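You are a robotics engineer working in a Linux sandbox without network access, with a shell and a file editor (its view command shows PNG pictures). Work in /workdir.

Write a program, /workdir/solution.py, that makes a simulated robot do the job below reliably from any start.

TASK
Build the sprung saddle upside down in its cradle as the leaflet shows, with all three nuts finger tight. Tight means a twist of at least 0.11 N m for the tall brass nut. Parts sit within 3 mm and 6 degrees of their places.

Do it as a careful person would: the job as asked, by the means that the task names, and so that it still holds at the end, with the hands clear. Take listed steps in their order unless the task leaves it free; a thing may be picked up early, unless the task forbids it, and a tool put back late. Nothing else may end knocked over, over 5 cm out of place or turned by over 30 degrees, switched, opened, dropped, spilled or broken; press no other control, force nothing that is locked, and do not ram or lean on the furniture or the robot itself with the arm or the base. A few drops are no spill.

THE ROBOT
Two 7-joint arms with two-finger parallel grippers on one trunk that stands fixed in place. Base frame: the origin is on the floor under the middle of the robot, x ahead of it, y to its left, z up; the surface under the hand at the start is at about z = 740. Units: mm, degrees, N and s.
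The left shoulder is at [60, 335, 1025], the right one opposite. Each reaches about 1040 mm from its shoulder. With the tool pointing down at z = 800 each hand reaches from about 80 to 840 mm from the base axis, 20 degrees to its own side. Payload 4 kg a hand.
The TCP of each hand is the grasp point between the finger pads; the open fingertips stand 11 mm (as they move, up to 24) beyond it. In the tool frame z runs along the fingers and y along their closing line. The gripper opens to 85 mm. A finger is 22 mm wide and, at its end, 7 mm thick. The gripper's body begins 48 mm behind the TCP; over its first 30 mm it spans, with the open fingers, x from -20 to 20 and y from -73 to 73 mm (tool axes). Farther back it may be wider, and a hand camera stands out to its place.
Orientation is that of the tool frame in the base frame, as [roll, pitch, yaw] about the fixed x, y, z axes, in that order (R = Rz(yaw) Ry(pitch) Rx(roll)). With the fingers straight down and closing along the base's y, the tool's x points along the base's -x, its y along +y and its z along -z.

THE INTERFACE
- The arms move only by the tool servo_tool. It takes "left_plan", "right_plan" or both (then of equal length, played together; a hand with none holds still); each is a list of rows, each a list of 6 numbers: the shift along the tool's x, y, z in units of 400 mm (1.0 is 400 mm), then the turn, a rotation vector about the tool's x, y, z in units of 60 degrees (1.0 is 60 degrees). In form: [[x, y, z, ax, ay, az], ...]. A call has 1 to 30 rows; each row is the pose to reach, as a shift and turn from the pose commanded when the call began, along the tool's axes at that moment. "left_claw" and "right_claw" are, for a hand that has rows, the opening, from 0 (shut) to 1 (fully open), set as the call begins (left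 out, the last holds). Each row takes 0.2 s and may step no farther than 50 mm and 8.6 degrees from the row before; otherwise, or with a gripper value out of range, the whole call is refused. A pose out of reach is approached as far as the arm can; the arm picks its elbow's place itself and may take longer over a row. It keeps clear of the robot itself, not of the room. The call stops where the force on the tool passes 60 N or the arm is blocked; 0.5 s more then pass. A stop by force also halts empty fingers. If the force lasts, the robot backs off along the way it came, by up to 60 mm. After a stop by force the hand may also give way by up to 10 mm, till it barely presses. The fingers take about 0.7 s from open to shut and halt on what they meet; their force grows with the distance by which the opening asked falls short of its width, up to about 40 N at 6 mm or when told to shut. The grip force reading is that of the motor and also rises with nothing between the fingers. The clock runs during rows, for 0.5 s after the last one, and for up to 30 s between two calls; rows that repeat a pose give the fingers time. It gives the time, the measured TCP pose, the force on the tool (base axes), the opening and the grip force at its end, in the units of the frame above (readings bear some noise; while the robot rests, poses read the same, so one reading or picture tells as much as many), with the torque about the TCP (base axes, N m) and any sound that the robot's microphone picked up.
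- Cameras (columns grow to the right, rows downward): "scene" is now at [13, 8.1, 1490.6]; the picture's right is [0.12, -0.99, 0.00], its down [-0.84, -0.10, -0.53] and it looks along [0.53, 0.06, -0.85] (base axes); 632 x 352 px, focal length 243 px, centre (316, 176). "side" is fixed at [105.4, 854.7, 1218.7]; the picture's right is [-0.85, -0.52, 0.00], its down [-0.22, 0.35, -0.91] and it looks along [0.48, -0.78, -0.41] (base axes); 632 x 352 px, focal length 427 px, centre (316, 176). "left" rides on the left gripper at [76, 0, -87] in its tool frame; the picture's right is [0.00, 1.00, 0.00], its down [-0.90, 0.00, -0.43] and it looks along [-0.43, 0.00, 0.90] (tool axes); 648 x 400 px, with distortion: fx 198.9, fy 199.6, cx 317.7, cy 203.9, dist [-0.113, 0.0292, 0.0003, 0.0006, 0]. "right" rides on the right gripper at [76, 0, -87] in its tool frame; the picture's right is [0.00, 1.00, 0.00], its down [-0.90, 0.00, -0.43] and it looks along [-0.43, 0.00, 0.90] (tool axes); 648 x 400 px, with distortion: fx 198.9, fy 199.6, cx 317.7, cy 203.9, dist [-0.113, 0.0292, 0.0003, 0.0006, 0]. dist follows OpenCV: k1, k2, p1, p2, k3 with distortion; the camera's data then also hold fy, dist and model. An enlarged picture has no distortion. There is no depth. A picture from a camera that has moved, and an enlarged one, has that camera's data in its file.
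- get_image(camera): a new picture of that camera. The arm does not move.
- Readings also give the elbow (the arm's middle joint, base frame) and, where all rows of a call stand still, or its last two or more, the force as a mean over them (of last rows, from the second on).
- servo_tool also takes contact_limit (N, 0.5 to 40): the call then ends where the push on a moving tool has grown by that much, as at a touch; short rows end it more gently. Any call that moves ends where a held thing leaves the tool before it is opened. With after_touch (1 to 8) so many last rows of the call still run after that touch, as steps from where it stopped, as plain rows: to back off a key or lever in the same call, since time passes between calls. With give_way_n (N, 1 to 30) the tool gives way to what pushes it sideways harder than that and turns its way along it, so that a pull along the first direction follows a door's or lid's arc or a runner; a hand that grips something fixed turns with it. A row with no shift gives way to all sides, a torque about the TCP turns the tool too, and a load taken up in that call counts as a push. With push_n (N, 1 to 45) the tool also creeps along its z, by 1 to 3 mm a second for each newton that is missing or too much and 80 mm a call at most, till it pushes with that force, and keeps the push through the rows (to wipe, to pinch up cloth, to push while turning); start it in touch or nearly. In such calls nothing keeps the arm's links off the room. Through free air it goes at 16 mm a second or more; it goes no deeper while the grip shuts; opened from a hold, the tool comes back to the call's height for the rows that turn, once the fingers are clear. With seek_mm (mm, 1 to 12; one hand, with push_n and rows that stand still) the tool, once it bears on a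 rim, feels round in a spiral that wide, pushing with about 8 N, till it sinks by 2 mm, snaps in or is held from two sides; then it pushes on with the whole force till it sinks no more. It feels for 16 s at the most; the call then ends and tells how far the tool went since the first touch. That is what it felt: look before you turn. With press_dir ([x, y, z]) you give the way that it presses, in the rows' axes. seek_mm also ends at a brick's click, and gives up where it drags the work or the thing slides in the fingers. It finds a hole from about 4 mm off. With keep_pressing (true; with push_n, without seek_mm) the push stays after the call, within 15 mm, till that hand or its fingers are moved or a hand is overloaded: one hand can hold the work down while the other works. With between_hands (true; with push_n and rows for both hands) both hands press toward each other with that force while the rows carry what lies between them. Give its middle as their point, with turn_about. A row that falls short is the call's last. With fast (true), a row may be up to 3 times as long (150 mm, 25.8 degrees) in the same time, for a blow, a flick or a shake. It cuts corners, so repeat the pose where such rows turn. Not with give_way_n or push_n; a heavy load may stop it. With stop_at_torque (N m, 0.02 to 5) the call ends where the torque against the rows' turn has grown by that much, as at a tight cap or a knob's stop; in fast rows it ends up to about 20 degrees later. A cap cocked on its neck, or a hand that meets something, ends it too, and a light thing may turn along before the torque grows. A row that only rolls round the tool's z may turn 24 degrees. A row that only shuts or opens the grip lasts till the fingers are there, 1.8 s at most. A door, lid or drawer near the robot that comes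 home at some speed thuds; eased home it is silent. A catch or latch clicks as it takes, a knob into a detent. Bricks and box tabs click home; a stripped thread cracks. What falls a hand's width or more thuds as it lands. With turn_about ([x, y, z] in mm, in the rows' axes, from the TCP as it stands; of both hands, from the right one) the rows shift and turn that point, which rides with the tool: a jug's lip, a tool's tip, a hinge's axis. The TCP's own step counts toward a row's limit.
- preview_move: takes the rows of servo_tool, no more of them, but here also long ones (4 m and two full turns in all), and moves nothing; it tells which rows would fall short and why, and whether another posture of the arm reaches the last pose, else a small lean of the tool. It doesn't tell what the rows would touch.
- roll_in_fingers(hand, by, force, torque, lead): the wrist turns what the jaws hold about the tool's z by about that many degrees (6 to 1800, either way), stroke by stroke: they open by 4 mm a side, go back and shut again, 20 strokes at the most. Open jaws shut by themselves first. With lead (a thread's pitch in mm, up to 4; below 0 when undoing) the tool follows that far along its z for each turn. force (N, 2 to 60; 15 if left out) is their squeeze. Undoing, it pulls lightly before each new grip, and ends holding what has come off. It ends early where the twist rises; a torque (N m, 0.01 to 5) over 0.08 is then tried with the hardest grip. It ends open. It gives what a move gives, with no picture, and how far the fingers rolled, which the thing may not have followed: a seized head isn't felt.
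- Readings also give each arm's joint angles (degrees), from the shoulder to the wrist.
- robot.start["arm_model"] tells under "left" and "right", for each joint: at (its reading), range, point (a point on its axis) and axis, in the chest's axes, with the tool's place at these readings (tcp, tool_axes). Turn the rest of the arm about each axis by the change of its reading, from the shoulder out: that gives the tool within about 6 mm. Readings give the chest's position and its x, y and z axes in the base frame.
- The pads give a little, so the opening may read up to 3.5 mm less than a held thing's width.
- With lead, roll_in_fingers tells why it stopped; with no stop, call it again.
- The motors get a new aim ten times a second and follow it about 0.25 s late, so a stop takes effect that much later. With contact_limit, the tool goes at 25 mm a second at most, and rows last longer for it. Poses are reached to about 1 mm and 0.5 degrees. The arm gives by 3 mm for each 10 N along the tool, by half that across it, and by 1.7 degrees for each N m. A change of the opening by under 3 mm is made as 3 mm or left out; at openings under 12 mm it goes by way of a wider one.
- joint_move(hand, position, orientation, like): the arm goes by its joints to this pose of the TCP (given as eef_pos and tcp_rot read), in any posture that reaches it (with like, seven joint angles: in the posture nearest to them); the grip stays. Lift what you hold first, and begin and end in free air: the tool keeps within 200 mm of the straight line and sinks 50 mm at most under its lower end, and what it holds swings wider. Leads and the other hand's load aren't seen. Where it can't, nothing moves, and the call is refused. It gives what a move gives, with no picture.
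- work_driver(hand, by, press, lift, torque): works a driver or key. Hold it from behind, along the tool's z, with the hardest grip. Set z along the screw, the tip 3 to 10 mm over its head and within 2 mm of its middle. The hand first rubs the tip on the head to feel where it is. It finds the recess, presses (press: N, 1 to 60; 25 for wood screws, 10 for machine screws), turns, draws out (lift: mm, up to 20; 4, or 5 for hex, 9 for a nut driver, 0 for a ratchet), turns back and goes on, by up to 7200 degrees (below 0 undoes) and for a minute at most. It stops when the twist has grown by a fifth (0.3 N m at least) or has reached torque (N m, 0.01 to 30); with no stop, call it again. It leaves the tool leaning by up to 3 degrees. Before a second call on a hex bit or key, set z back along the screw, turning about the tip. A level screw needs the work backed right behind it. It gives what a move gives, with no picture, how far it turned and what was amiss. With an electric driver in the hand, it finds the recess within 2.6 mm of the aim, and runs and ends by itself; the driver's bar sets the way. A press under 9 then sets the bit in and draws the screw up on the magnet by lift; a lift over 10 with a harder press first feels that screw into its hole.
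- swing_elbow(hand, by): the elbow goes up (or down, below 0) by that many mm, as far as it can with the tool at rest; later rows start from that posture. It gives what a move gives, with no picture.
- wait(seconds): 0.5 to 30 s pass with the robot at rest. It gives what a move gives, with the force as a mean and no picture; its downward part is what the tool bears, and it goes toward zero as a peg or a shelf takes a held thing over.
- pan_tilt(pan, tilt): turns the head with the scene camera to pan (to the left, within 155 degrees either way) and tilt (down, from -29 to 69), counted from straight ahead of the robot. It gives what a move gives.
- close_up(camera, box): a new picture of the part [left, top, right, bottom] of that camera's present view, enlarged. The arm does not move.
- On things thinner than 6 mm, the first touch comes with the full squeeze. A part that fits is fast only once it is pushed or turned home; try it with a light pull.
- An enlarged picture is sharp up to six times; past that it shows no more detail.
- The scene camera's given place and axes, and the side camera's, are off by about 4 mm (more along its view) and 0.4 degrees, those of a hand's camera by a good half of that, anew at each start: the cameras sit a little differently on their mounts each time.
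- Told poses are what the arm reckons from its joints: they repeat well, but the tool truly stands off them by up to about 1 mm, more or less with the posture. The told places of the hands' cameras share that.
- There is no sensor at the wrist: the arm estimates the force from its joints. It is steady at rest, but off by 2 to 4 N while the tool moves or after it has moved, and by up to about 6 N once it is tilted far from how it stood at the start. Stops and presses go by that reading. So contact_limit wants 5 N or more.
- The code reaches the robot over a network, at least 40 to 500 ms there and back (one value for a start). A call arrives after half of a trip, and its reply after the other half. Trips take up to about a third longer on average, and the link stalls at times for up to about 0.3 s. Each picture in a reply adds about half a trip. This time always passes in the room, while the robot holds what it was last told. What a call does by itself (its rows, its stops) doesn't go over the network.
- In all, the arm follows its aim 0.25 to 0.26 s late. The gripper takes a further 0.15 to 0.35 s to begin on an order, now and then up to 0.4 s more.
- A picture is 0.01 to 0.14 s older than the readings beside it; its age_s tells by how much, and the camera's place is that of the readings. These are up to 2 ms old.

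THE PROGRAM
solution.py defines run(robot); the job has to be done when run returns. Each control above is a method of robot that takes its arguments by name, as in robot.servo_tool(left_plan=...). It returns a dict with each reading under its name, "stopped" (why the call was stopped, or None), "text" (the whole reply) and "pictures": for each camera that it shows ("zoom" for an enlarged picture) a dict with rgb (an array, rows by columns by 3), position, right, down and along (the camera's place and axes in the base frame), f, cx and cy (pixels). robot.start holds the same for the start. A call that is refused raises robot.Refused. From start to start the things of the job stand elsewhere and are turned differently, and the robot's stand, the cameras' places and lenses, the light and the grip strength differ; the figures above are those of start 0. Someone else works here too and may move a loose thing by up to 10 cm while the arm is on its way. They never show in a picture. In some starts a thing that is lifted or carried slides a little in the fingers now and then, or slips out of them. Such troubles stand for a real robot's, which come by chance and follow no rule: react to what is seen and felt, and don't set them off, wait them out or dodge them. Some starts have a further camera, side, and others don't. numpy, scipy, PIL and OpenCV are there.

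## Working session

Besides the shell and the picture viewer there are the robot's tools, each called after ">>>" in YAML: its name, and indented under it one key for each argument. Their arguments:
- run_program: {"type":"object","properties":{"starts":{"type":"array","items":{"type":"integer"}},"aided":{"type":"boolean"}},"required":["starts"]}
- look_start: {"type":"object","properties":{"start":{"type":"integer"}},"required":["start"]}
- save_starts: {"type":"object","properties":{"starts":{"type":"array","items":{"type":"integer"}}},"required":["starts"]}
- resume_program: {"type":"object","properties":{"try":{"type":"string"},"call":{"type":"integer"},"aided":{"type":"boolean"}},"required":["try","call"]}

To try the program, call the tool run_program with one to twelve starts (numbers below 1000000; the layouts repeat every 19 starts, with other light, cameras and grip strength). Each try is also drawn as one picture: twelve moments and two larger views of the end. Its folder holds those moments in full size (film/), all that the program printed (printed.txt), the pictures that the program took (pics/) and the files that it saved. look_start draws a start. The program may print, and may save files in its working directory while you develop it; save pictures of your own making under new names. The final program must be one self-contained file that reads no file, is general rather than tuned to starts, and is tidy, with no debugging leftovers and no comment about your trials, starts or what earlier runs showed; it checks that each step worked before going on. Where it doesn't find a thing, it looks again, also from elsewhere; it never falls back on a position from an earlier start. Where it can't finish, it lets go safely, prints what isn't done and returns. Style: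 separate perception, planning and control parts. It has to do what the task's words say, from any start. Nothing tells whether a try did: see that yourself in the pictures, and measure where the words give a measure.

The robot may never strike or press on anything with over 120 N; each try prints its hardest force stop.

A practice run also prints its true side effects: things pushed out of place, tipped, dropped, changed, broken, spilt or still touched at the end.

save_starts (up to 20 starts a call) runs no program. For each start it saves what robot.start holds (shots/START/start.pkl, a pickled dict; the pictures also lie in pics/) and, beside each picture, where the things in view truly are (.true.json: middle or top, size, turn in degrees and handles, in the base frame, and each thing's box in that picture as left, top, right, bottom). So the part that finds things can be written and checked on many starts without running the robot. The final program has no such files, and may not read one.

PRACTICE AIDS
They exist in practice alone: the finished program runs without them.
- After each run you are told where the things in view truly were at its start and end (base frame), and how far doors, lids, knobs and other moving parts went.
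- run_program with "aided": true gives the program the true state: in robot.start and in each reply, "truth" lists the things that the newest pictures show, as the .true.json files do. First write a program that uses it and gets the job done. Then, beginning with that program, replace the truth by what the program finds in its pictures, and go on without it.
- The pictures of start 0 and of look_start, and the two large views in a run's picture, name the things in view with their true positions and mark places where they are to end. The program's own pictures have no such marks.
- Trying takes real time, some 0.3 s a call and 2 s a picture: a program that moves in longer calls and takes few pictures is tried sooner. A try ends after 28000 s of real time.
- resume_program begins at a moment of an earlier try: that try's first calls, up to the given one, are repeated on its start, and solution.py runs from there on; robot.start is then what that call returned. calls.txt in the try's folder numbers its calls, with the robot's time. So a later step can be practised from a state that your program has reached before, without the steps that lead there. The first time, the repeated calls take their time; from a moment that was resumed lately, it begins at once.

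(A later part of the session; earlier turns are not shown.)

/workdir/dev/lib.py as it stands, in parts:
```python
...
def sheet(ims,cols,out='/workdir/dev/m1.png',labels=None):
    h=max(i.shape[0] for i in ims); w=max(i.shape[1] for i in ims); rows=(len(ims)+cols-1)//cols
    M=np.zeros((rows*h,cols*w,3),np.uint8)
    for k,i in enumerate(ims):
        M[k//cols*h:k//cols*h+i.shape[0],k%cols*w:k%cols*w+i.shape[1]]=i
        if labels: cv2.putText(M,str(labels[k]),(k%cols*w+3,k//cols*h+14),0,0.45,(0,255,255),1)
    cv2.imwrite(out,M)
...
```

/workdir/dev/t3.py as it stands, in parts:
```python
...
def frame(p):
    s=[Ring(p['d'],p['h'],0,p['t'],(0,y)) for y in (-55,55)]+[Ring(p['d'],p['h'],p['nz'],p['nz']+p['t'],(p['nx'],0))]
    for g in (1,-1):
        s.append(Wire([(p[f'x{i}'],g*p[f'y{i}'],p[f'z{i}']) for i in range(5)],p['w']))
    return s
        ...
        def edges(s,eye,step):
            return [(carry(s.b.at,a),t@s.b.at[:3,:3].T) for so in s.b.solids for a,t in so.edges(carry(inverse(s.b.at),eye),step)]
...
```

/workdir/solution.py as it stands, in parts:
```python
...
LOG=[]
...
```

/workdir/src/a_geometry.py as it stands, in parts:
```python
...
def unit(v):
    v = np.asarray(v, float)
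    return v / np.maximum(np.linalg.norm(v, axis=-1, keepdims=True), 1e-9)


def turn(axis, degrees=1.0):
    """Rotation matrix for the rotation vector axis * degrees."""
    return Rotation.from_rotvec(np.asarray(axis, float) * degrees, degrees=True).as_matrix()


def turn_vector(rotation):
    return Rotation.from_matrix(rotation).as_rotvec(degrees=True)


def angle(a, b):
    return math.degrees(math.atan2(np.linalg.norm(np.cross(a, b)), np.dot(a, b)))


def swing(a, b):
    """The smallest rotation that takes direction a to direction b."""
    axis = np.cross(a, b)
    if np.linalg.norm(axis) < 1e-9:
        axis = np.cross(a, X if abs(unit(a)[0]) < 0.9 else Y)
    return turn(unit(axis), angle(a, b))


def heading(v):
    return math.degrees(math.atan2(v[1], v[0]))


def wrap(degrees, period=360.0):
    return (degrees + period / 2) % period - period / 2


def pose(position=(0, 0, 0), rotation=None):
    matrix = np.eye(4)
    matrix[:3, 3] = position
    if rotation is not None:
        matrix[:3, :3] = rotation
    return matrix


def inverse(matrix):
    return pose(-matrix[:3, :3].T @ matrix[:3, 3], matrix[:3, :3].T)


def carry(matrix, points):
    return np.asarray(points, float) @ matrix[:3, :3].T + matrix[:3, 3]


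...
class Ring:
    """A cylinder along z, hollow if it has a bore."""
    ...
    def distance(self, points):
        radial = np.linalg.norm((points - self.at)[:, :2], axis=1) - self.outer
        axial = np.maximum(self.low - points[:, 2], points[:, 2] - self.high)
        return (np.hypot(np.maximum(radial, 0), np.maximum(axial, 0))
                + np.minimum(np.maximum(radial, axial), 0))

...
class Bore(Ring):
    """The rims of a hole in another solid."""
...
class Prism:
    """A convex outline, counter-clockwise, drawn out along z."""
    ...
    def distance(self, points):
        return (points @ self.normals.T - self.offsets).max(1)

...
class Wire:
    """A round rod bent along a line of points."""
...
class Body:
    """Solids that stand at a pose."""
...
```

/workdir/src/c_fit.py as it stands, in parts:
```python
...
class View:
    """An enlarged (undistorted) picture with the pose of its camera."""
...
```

View /workdir/dev/m1.png

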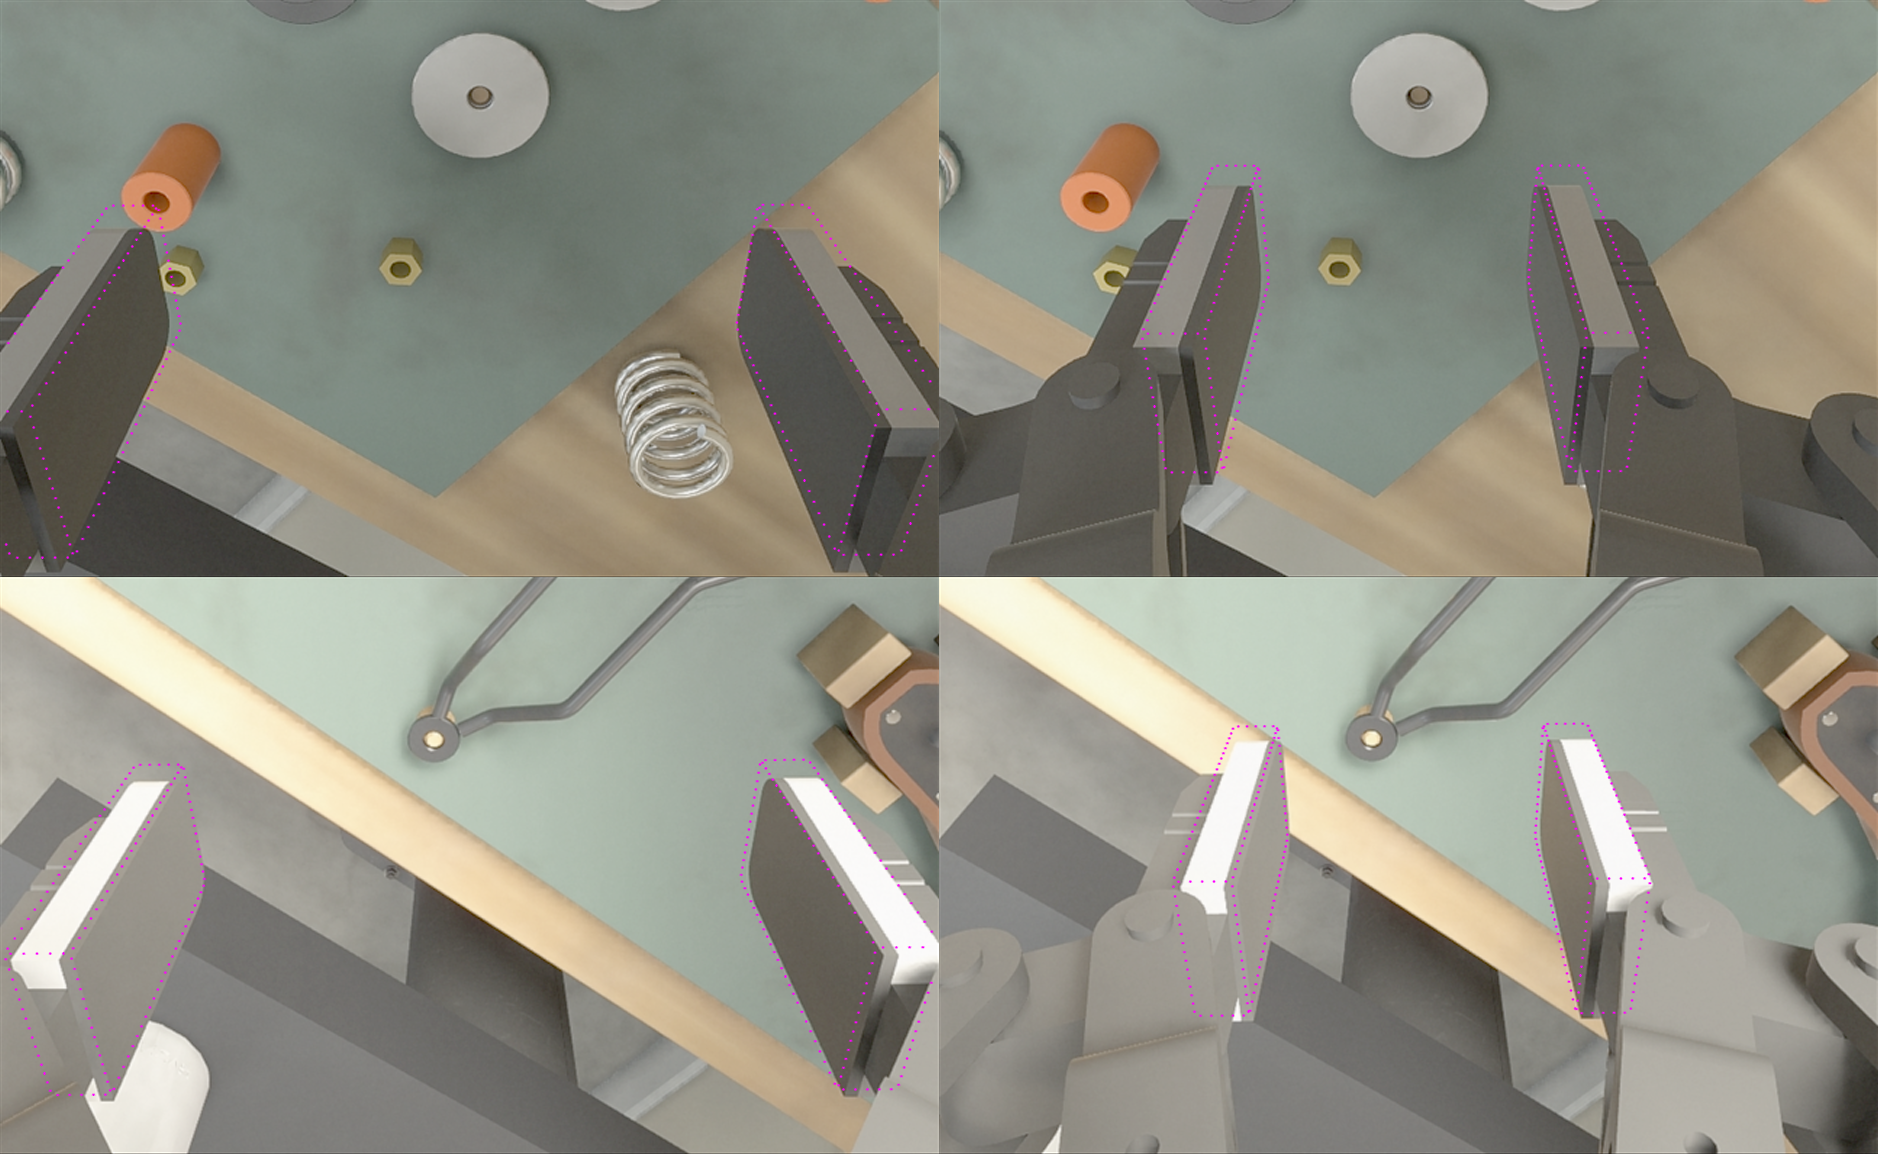

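```bash
cd /workdir/src; cat > b_models.py <<'E'
# ======================================================================================
# Models: the parts, the job board and the gripper
# ======================================================================================

HOLE = 9.6


@dataclass(frozen=True, eq=False)
class Kind:
    """A kind of part, modelled about its own z axis as it sits in the finished saddle."""
    name: str
    solids: list
    width: float
    low: float
    high: float

    @property
    def length(self):
        return self.high - self.low


def hexagon(across):
    return [across / math.sqrt(3) * turn(Z, a)[:2, 0] for a in range(30, 390, 60)]


def coil(turns, low, high, start=0.0):
    return [turn(Z, start + 360 * turns * share) @ X * 19 + Z * (low + (high - low) * share)
            for share in np.linspace(0, 1, round(24 * turns) + 1)]


def rail(side):
    bends = [(-165, 5.9, -27.8), (-150, 12, -27.4), (-118, 21.5, 3.4), (-50, 21.5, 3.4), (-20, 41, 2.5)]
    return Wire([(x, side * y, z) for x, y, z in bends], 6.8)


SEAT = Kind("spring seat", [Ring(46, HOLE, -4, 0), Ring(29.6, HOLE, 0, 4)], 46, -4, 4)
CAP = Kind("spring cap", [Ring(46, HOLE, 0.5, 3.5), Ring(29.6, HOLE, -3.5, 0.5)], 46, -3.5, 3.5)
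BUFFER = Kind("buffer", [Ring(23, HOLE, -18, 18)], 23, -18, 18)
BUSH = Kind("nose bush", [Ring(22, HOLE, -11, 11)], 22, -11, 11)
SPRING = Kind("coil spring", [Wire(coil(1, -21, -21), 4), Wire(coil(1, 21, 21), 4)], 42, -23, 23)
NUT = Kind("nut", [Prism(hexagon(14), -5.5, 5.5), Bore(8.4, -5.5, 5.5)], 14, -5.5, 5.5)
FRAME = Kind("rail frame", [Ring(23, HOLE, 0, 3.4, (0, -55)), Ring(23, HOLE, 0, 3.4, (0, 55)),
                            Ring(23, HOLE, -31, -27.6, (-176, 0)), rail(1), rail(-1)], 50, -31, 7)
BRACKET = Kind("reflector bracket", [Ring(22.8, HOLE, 0, 3, (-55, 0)), Ring(22.8, HOLE, 0, 3, (55, 0)),
                                     box((-46.8, 46.8), (-11.5, 3.9), (0, 3)),
                                     box((-25.8, 25.8), (-6.5, -1.6), (3, 34)),
                                     box((-23.3, 23.3), (-11.8, -6.5), (7.3, 32.4))], 10, 0, 34)

# The job board's frame has its origin in the middle of its top; the saddle's nose points along y.
TABLE_HEIGHT, BOARD_THICKNESS = 740.0, 9.0
TABLE = box((-200, 600), (-720, 720), (-60, -BOARD_THICKNESS))
SLAB = box((-150, 150), (-410, 410), (-BOARD_THICKNESS, 0))
RESTS = [(SEAT, pose((30, -210, 16))), (SEAT, pose((100, -210, 16))),
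         (CAP, pose((30, -285, 15.5))), (CAP, pose((100, -285, 15.5))),
         (FRAME, pose((63, 245, 44))), (BRACKET, pose((-20, 385, 12)))]
PEDESTALS = [Ring(20, 0, 0, height, (x, y)) for x, y, height in (
    (30, -210, 12), (100, -210, 12), (30, -285, 12), (100, -285, 12),
    (63, 190, 44), (63, 300, 44), (-113, 245, 13), (-75, 385, 12), (35, 385, 12))]
CRADLE = [box(xs, ys, (0, 32)) for xs, ys in (
    ((0, 60), (-144, -132)), ((-86, -74), (-95, -61)), ((134, 146), (-95, -61)),
    ((-8, 4), (77, 101)), ((56, 68), (77, 101)), ((15, 45), (131, 143)))]
DECK = 40.0


def mirrored(half):
    return [(30 + x, y) for x, y in half] + [(30 - x, y) for x, y in reversed(half)]


SHELL = [Prism(mirrored([(38, -130), (75, -119), (98, -101), (102.5, -78), (99, -60), (44, 8)]), 0, DECK),
         Prism(mirrored([(44, 8), (27, 58)]), 0, DECK),
         Prism(mirrored([(27, 58), (22, 112), (12, 130)]), 0, DECK)]
RIVETS = [Ring(5.5, 0, DECK + 0.7, DECK + 0.8, at) for at in (
    (-12.0, -117.8), (36.3, -119.3), (84.1, -113.9), (120.4, -86.6), (105.3, -42.5), (74.0, -5.4), (53.7, 38.1),
    (44.7, 85.1), (23.0, 118.8), (13.9, 72.5), (1.8, 26.1), (-22.6, -15.1), (-52.5, -53.2), (-56.2, -98.5))]
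STUD_TIPS = np.array([(-25, -78, 110), (85, -78, 110), (30, 98, 76)], float)
STUDS = [Ring(8, 0, DECK, z, (x, y)) for x, y, z in STUD_TIPS]


def stud_end(x=0.0, y=0.0, z=0.0):
    """The bright, threaded end of a stud."""
    return [Ring(6, 0, z - 0.05, z, (x, y)), Ring(7.9, 0, z - 12, z - 2, (x, y))]


LEAFLET_LEAN = 27.0
LEAFLET = box((0, 4), (-210, 210), (0, 297))

# The gripper, in the tool frame.
PALM = -48.0
FULL_OPENING = 85.0
HOUSING = [Ring(76, 0, -140, -80), Ring(95, 0, -330, -140), box((-15, 15), (-73, 73), (-105, -80)),
           box((40, 99), (-19, 19), (-125, -77)), box((-55, -28), (-20, 20), (-124, -78)),
           box((0, 85), (-48, 48), (-205, -150))]


def fingertip(opening):
    """How far the fingertips stand beyond the TCP; each finger swings on a link."""
    return math.sqrt(57.5 ** 2 - (opening / 2 - 5.7) ** 2) - 33


def fingers(opening):
    half, tip = opening / 2, fingertip(opening)
    widest = max(65, half + 31)
    solids = [box((-20, 20), (-widest, widest), (-80, PALM))]
    for side in (1, -1):
        for depth, inner, outer, back, front in (
                (11, half, half + 7.5, tip - 37.5, tip), (8, half + 6, half + 13, tip - 38, tip - 6),
                (14, half + 1, half + 31, tip - 52, tip - 38), (19, half + 1, max(52, half + 31), PALM, tip - 52)):
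            solids.append(box((-depth, depth), (side * inner, side * outer), (back, front)))
    return solids
E
cat > e_plan.py <<'E'
# ======================================================================================
# Planning: what an arm can reach, and what the gripper must keep clear of
# ======================================================================================

SHOULDERS = {"left": np.array([60.0, 335.0, 1025.0]), "right": np.array([60.0, -335.0, 1025.0])}
UPPER_ARM, FOREARM, WRIST_TO_TCP = 421.0, 314.5, 310.0
POINTING_DOWN = np.diag([1.0, -1.0, -1.0])


def attitude(yaw, pitch=0.0):
    """The tool pointing down with its camera toward yaw; pitch leans the wrist toward the camera."""
    return turn(Z, yaw) @ turn(Y, pitch) @ POINTING_DOWN


def wrist_of(tool):
    return tool[:3, 3] - WRIST_TO_TCP * tool[:3, 2]


def signed_angle(a, b, axis):
    return math.degrees(math.atan2(np.cross(a, b) @ axis, a @ b))


def posture(side, tool):
    """With the elbow up: shoulder-to-wrist distance, forearm roll, wrist bend and wrist roll."""
    to_wrist = wrist_of(tool) - SHOULDERS[side]
    reach = np.linalg.norm(to_wrist)
    across = unit(np.cross(Z, to_wrist))
    cosine = (UPPER_ARM ** 2 + reach ** 2 - FOREARM ** 2) / (2 * UPPER_ARM * reach)
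    elbow = turn(across, -math.degrees(math.acos(min(1.0, cosine)))) @ unit(to_wrist) * UPPER_ARM
    forearm = unit(to_wrist - elbow)
    hinge = unit(np.cross(forearm, tool[:3, 2]))
    return (reach, signed_angle(across, hinge, forearm), angle(forearm, tool[:3, 2]),
            signed_angle(hinge, -tool[:3, 1], -tool[:3, 2]))


def strain(side, tool):
    """How near a pose is to the arm's limits: 0 is easy, infinity is out of reach."""
    reach, forearm_roll, bend, roll = posture(side, tool)
    if not (262 < reach < 724 and 10 < bend < 110 and abs(forearm_roll) < 100 and abs(roll) < 150):
        return math.inf
    return (max(0, reach - 690) / 20 + max(0, 300 - reach) / 30 + max(0, 22 - bend) / 10
            + max(0, bend - 95) / 10 + max(0, abs(roll) - 110) / 40 + max(0, abs(forearm_roll) - 50) / 40)


def lean_and_yaw(side, tool, roll=0.0):
    """Splits an attitude into a lean and a yaw, the yaw counted on from the given wrist roll."""
    lean = swing(-Z, tool[:3, 2])
    outward = heading(wrist_of(tool) - SHOULDERS[side])
    return turn_vector(lean), outward + roll + wrap(heading(lean.T @ tool[:3, 0]) - outward - roll)


def straight_path(side, start, end, stride, roll=0.0):
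    """Poses a row apart from start to end; the tool turns the way that its wrist allows."""
    (lean_a, yaw_a), (lean_b, yaw_b) = lean_and_yaw(side, start, roll), lean_and_yaw(side, end)
    if abs(wrap(yaw_b - yaw_a)) < 20 and abs(roll) < 150:
        yaw_b = yaw_a + wrap(yaw_b - yaw_a)
    shift = end[:3, 3] - start[:3, 3]
    rows = max(1, math.ceil(np.linalg.norm(shift) / stride),
               math.ceil(math.hypot(yaw_b - yaw_a, np.linalg.norm(lean_b - lean_a)) / 8))
    return [pose(start[:3, 3] + share * shift,
                 turn(lean_a + share * (lean_b - lean_a)) @ attitude(yaw_a + share * (yaw_b - yaw_a)))
            for share in np.arange(1, rows + 1) / rows]


def edge_points(solids, step):
    return np.vstack([edge[0] for solid in solids for edge in solid.edges(np.zeros(3), step)])


class Obstacles:
    """Tells how near the gripper comes to a set of bodies."""

    def __init__(self, bodies):
        self.bodies = bodies
        self.points = np.vstack([carry(body.at, edge_points(body.solids, 6)) for body in bodies])
        self._grippers = {}

    def gap(self, tool, opening):
        if opening not in self._grippers:
            solids = fingers(opening) + HOUSING
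            self._grippers[opening] = solids, edge_points(solids, 12)
        solids, points = self._grippers[opening]
        points = carry(tool, points)
        gap = min(body.distance(points).min() for body in self.bodies)
        near = self.points[np.linalg.norm(self.points - (tool[:3, 3] - 60 * tool[:3, 2]), axis=1) < 170]
        return min(gap, Body(solids, tool).distance(near).min()) if len(near) else gap


def viewpoint(camera, target, distance, yaw, pitch, ahead, aside=0.0):
    """The tool pose from which its camera sees target so many degrees ahead (to the fingers) and aside."""
    rotation = attitude(yaw, pitch)
    ray = rotation @ unit([-math.tan(math.radians(ahead)), math.tan(math.radians(aside)), 1])
    return pose(target - distance * ray - rotation @ camera[:3, 3], rotation)
E
cat > g_control.py <<'E'
# ======================================================================================
# Control: the arms, their grippers and the cameras
# ======================================================================================


class Rig:
    """The robot with its newest readings."""

    def __init__(self, robot):
        self.robot, self.readings = robot, dict(robot.start)
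        self.arms = {side: Arm(self, side) for side in ("right", "left")}
        self.head = Camera(self, "scene")

    def call(self, control, **arguments):
        reply = getattr(self.robot, control)(**arguments)
        self.readings.update(reply)
        return reply


class Camera:
    """Takes enlarged pictures around points of the room."""

    def __init__(self, rig, name):
        self.rig, self.name, self.mount = rig, name, pose()
        self.lens = rig.robot.start["pictures"][name]
        self.told = View(self.lens).told

    def look(self, target, radius, screens=()):
        """A view that shows at least so many mm around the target."""
        local = carry(inverse(self.told @ self.mount), target)
        flat = local[:2] / local[2]
        k1, k2 = self.lens.get("dist", (0, 0))[:2]
        square = flat @ flat
        pixel = self.lens["f"] * flat * (1 + k1 * square + k2 * square ** 2) + [self.lens["cx"], self.lens["cy"]]
        full = np.array(self.lens["rgb"].shape[1::-1], float)
        size = full * np.clip(2 * radius * self.lens["f"] * math.sqrt(1 + square) / local[2] / full[1], 1 / 6, 0.8)
        corner = np.clip(pixel - size / 2, 0, full - size)
        reply = self.rig.call("close_up", camera=self.name, box=[*map(float, corner), *map(float, corner + size)])
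        return View(reply["pictures"]["zoom"], self.mount, screens)

    def whole(self):
        picture = self.rig.call("get_image", camera=self.name)["pictures"][self.name]
        view = View(picture, self.mount)
        self.told = view.told
        return view


class Arm:
    """One arm with its gripper and camera."""

    def __init__(self, rig, side):
        self.rig, self.side = rig, side
        self.camera = Camera(rig, side)
        self.camera_in_tool = inverse(self.at) @ self.camera.told

    def reading(self, name):
        return np.array(self.rig.readings[f"{self.side}_{name}"], float)

    @property
    def at(self):
        return pose(self.reading("eef_pos"), Rotation.from_euler("xyz", self.reading("tcp_rot"), degrees=True).as_matrix())

    @property
    def opening(self):
        return float(self.reading("grip_width"))

    @property
    def roll(self):
        return self.reading("joint angles")[6] * (1 if self.side == "right" else -1)

    def look(self, target, radius):
        self.camera.told = self.at @ self.camera_in_tool
        view = self.camera.look(target, radius)
        view.screens = [Body(fingers(self.opening + 0.5), view.told @ inverse(self.camera_in_tool))]
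        return view

    def follow(self, poses, opening=None, **options):
        """Plays poses as rows; gives the reason if the arm was stopped."""
        origin = self.at
        if opening is not None:
            options[f"{self.side}_claw"] = float(np.clip(opening / FULL_OPENING, 0, 1))
        for first in range(0, len(poses), 21):
            steps = [inverse(origin) @ at for at in poses[first:first + 21]]
            rows = [[*map(float, step[:3, 3] / 400), *map(float, turn_vector(step[:3, :3]) / 60)] for step in steps]
            reply = self.rig.call("servo_tool", **{f"{self.side}_plan": rows}, **options)
            if reply["stopped"]:
                return reply["stopped"]
            origin = origin @ steps[-1]
        return None

    def move(self, *waypoints, stride=40.0, rest=2, **options):
        poses, roll = [self.at], self.roll
        for waypoint in waypoints:
            poses += straight_path(self.side, poses[-1], waypoint, stride, roll)
            roll = 0.0
        return self.follow(poses[1:] + poses[-1:] * rest, **options)

    def raise_elbow(self):
        to_wrist = unit(wrist_of(self.at) - SHOULDERS[self.side])
        elbow = self.reading("elbow") - SHOULDERS[self.side]
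        if angle(np.cross(to_wrist, elbow), np.cross(to_wrist, Z)) > 25:
            self.rig.call("swing_elbow", hand=self.side, by=200)
E
cd ../dev; cat > build.py <<'E'
import glob,sys
s='\n\n'.join(open(f).read() for f in sorted(glob.glob('/workdir/src/[a-y]_*.py')))
for extra in sys.argv[1:]: s+='\n\n'+open(extra).read()
open('/workdir/solution.py','w').write(s)
compile(s,'solution.py','exec')
E
cat > collect.py <<'E'
import pickle
np.set_printoptions(precision=2,suppress=True,linewidth=160)
def run(robot):
    rig=Rig(robot); LOG=[]
    truth=robot.start['truth']
    T={t['name']:t for t in truth}
    B=np.array(T['brown saddle top']['centre'])-[30,0,54]
    R,L=rig.arms['right'],rig.arms['left']
    def log(tag,v,arm=None,**kw):
        pic=dict(rgb=v.rgb,f=v.f,cx=v.centre[0]+.5,cy=v.centre[1]+.5,position=v.told[:3,3],right=v.told[:3,0],down=v.told[:3,1],along=v.told[:3,2])
        LOG.append(dict(tag=tag,pic=pic,cam=arm.side if arm else 'scene',opening=arm.opening if arm else 0,tool=arm.at if arm else None,cit=arm.camera_in_tool if arm else None,**kw))
    def go(A,to,**kw):
        s=A.move(to,**kw); e=inverse(to)@A.at
        if s or np.linalg.norm(e[:3,3])>2: print('!!',A.side,s,e[:3,3],turn_vector(e[:3,:3]),A.reading('joint angles'),np.array(posture(A.side,to)))
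    park={'left':pose([230,590,1080],attitude(110)),'right':pose([260,-590,1080],attitude(-110))}
    for A in (L,R): go(A,park[A.side],opening=45); A.raise_elbow()
    rig.call('pan_tilt',pan=0,tilt=55); log('head',rig.head.whole())
    log('board',rig.head.look(B+[150,0,60],330))
    for c in ([-70,-380,0],[180,-380,0],[-70,0,0]): log('tile',rig.head.look(B+c,125))
    for A in (L,R):
        C=B+[30,-20,55]; out=heading(C-SHOULDERS[A.side])
        for dy,pitch in ((100,0),(0,-20),(-100,0)):
            for p2 in (0,-10,-20,10):
                to=viewpoint(A.camera_in_tool,C,250,out+dy,pitch+p2,18)
                if strain(A.side,to)<9: break
            else: print('no view',A.side,dy); continue
            go(A,to); log('saddle',A.look(C,140),A)
        if A is L: go(A,park['left'])
        A.raise_elbow()
    for c in ([-60,-150,0],[60,-380,0]):
        to=viewpoint(R.camera_in_tool,B+c,400,heading(B+c-SHOULDERS['right']),0,10)
        if strain('right',to)<9: go(R,to); log('wide',R.look(B+c,170),R)
    for t in truth:
        if any(k in t['name'] for k in ('nut','buffer','coil','bush')):
            c=np.array(t['centre']); out=heading(c-SHOULDERS['right']); best=None
            for dy in range(-120,121,30):
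                for pitch in (0,-15,15):
                    vs=[viewpoint(R.camera_in_tool,c,240,out+dy,pitch,a,s) for a,s in ((25,22),(5,-22))]
                    cost=sum(strain('right',v) for v in vs)+abs(pitch)/10+abs(dy)/100+(50 if (max(v[0,3] for v in vs)-B[0]>170 and abs(pitch)+abs(dy)>0 and pitch>0) else 0)
                    if best is None or cost<best[0]: best=(cost,vs)
            if best[0]==math.inf: print('no view',t); continue
            for v in best[1]:
                if max(R.at[0,3],v[0,3])-B[0]>150 and abs(R.at[1,3]-v[1,3])>200: go(R,pose([B[0]+40,B[1]-330,980],attitude(0)))
                go(R,v); log('part',R.look(c,50),R,thing=t)
    pickle.dump(dict(B=B,truth=truth,log=LOG),open('log.pkl','wb'))
E
python3 build.py collect.py
```

```text
(no output)
```

>>> run_program:
  starts: [21,28]
  aided: true

```text
start 21: the program ran to its end; ended at 106 s after 63 calls; force stops 0; side effects: none; picture: runs/006_start21/film.png
truly, at the start (base frame, mm): black spring seat middle [525.0, -165.0, 765.0], turned -90.0 degrees; orange buffer middle [249.0, -48.0, 751.0], turned -95.0 degrees; chrome coil spring middle [393.0, -162.0, 772.0], turned -76.0 degrees; silver spring cap middle [525.0, -240.0, 764.0], turned -90.0 degrees; black spring seat middle [455.0, -165.0, 765.0], turned -90.0 degrees; orange buffer middle [251.0, 157.0, 758.0], turned 117.0 degrees; chrome coil spring middle [468.0, -383.0, 768.0], turned 1.0 degrees; silver spring cap middle [455.0, -240.0, 764.0], turned -90.0 degrees; white nose bush middle [455.0, -329.0, 760.0], turned 161.0 degrees; black rail frame middle [400.0, 290.0, 780.0], turned 0.0 degrees; red reflector bracket middle [405.0, 430.0, 778.0], turned -90.0 degrees; tall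 brass nut middle [251.0, -356.0, 745.0], turned 74.0 degrees; tall brass nut middle [698.0, -283.0, 745.0], turned 24.0 degrees; tall brass nut middle [311.0, -118.0, 754.0], turned 145.0 degrees; saddle leaflet middle [736.0, 24.0, 873.0], turned -96.0 degrees; brown saddle top middle [455.0, 45.0, 803.0], turned -90.0 degrees
truly, at the end (base frame, mm): black spring seat middle [525.0, -165.0, 765.0], turned -90.0 degrees; orange buffer middle [249.0, -48.0, 751.0], turned -95.0 degrees; chrome coil spring middle [393.0, -162.0, 772.0], turned -76.0 degrees; silver spring cap middle [525.0, -240.0, 764.0], turned -90.0 degrees; black spring seat middle [455.0, -165.0, 765.0], turned -90.0 degrees; orange buffer middle [251.0, 157.0, 758.0], turned 117.0 degrees; chrome coil spring middle [468.0, -383.0, 768.0], turned 1.0 degrees; silver spring cap middle [455.0, -240.0, 764.0], turned -90.0 degrees; white nose bush middle [455.0, -329.0, 760.0], turned 161.0 degrees; black rail frame middle [400.0, 290.0, 780.0], turned 0.0 degrees; red reflector bracket middle [405.0, 430.0, 778.0], turned -90.0 degrees; tall brass nut middle [251.0, -356.0, 745.0], turned 74.0 degrees; tall brass nut middle [698.0, -283.0, 745.0], turned 24.0 degrees; tall brass nut middle [311.0, -118.0, 754.0], turned 145.0 degrees; brown saddle top middle [455.0, 45.0, 803.0], turned -90.0 degrees; saddle job board middle [425.0, 45.0, 768.0], turned -90.0 degrees
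!! left None [0.5  0.48 2.03] [ 0.1  -0.   -0.33] [  27.9   31.3  -15.4   83.1    8.6   66.8 -106.7] [555.98   0.    66.79  99.97]
!! left None [ 0.43  1.75 -1.3 ] [-0.2 -0.   0.2] [-65.9   0.5  -8.9  99.6  -0.1  79.8 -52.8] [476.6   -0.    79.75  53.69]
!! right None [ 0.56 -1.22  2.33] [0.3  0.1  0.05] [  9.9  54.2 -74.1  74.7  51.2  86.8  64.1] [586.11   0.    70.22  99.85]
!! right None [-1.57 -1.21  1.12] [ 0.1  -0.1  -0.22] [ 51.8  51.4 -50.9  78.   40.2  69.5 -37. ] [576.23  -0.    60.64  -8.54]
!! right None [0.07 2.11 0.02] [-0.2   0.1   0.16] [ -0.3  62.6 -37.4  44.6  33.3  80.3 -20.9] [680.87   0.    76.65  -7.1 ]

start 28: the program ran to its end; ended at 100 s after 61 calls; force stops 0; side effects: none; picture: runs/006_start28/film.png
truly, at the start (base frame, mm): black spring seat middle [475.0, -265.0, 765.0], turned -90.0 degrees; orange buffer middle [267.0, -116.0, 767.0], turned 109.0 degrees; chrome coil spring middle [238.0, -196.0, 772.0], turned 114.0 degrees; silver spring cap middle [475.0, -340.0, 764.0], turned -90.0 degrees; black spring seat middle [405.0, -265.0, 765.0], turned -90.0 degrees; orange buffer middle [579.0, -363.0, 758.0], turned -13.0 degrees; chrome coil spring middle [326.0, -230.0, 772.0], turned -77.0 degrees; silver spring cap middle [405.0, -340.0, 764.0], turned -90.0 degrees; white nose bush middle [385.0, -445.0, 760.0], turned 91.0 degrees; black rail frame middle [350.0, 190.0, 780.0], turned 0.0 degrees; red reflector bracket middle [355.0, 330.0, 778.0], turned -90.0 degrees; tall brass nut middle [269.0, -479.0, 747.0], turned 0.0 degrees; tall brass nut middle [653.0, -408.0, 745.0], turned 76.0 degrees; tall brass nut middle [235.0, -404.0, 754.0], turned -34.0 degrees; brown saddle top middle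 [405.0, -55.0, 803.0], turned -90.0 degrees; saddle job board middle [375.0, -55.0, 768.0], turned -90.0 degrees
truly, at the end (base frame, mm): black spring seat middle [475.0, -265.0, 765.0], turned -90.0 degrees; orange buffer middle [267.0, -116.0, 767.0], turned 109.0 degrees; chrome coil spring middle [238.0, -196.0, 772.0], turned 114.0 degrees; silver spring cap middle [475.0, -340.0, 764.0], turned -90.0 degrees; black spring seat middle [405.0, -265.0, 765.0], turned -90.0 degrees; orange buffer middle [579.0, -363.0, 758.0], turned -13.0 degrees; chrome coil spring middle [326.0, -230.0, 772.0], turned -77.0 degrees; silver spring cap middle [405.0, -340.0, 764.0], turned -90.0 degrees; white nose bush middle [385.0, -445.0, 760.0], turned 91.0 degrees; black rail frame middle [350.0, 190.0, 780.0], turned 0.0 degrees; red reflector bracket middle [355.0, 330.0, 778.0], turned -90.0 degrees; tall brass nut middle [269.0, -479.0, 747.0], turned 0.0 degrees; tall brass nut middle [653.0, -408.0, 745.0], turned 76.0 degrees; tall brass nut middle [235.0, -404.0, 754.0], turned -34.0 degrees
!! left None [-0.68 -1.63 -2.3 ] [-0.1 -0.1 -0.2] [-63.9   0.1  -6.6  99.7  -0.1  80.2 -52.9] [476.6   -0.    79.75  53.69]
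!! right None [1.99 0.79 1.65] [-0.2   0.2   0.41] [ 69.1  16.5  10.7 122.3  -4.2  41.4  -9.5] [372.02   0.    41.97 -14.47]
```

```bash
cd /workdir/dev; cat > t7.py <<'E'
from lib import *
for run in ('006_start21','006_start28'):
    D=pickle.load(open(f'../runs/{run}/log.pkl','rb'))
    print([ (e['cam'][0],float(np.round(np.linalg.norm((inverse(e['tool']@e['cit'])@View(e['pic']).told)[:3,3]),2))) for e in D['log'] if e['tool'] is not None])
D=pickle.load(open(f'../runs/006_start21/log.pkl','rb'))
sheet([cv2.resize(e['pic']['rgb'][:,:,::-1],None,fx=.75,fy=.75,interpolation=cv2.INTER_AREA) for e in D['log'][:20]],4,labels=[e['tag'] for e in D['log']])
E
python3 t7.py; tail -12 ../runs/006_start21/calls.txt
```

```text
[('l', 2.0), ('l', 1.99), ('l', 1.15), ('r', 0.39), ('r', 0.56), ('r', 0.22), ('r', 0.43), ('r', 0.33), ('r', 0.54), ('r', 0.54), ('r', 0.47), ('r', 0.42), ('r', 0.78), ('r', 0.33), ('r', 0.48), ('r', 0.56), ('r', 0.69), ('r', 0.5), ('r', 0.55), ('r', 0.64), ('r', 0.65), ('r', 0.48), ('r', 0.57), ('r', 0.47)]
[('l', 1.37), ('l', 1.42), ('l', 0.75), ('r', 0.22), ('r', 0.45), ('r', 0.36), ('r', 0.31), ('r', 0.57), ('r', 0.4), ('r', 0.61), ('r', 0.44), ('r', 0.33), ('r', 0.62), ('r', 0.27), ('r', 0.61), ('r', 0.47), ('r', 0.34), ('r', 0.6), ('r', 0.46), ('r', 0.52), ('r', 0.35), ('r', 0.39), ('r', 0.52), ('r', 0.62)]
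52 90.9 s servo_tool
53 91.0 s close_up
54 93.6 s servo_tool
55 96.2 s servo_tool
56 96.3 s close_up
57 98.3 s servo_tool
58 98.4 s close_up
59 100.6 s servo_tool
60 103.4 s servo_tool
61 103.5 s close_up
62 105.5 s servo_tool
63 105.6 s close_up
```

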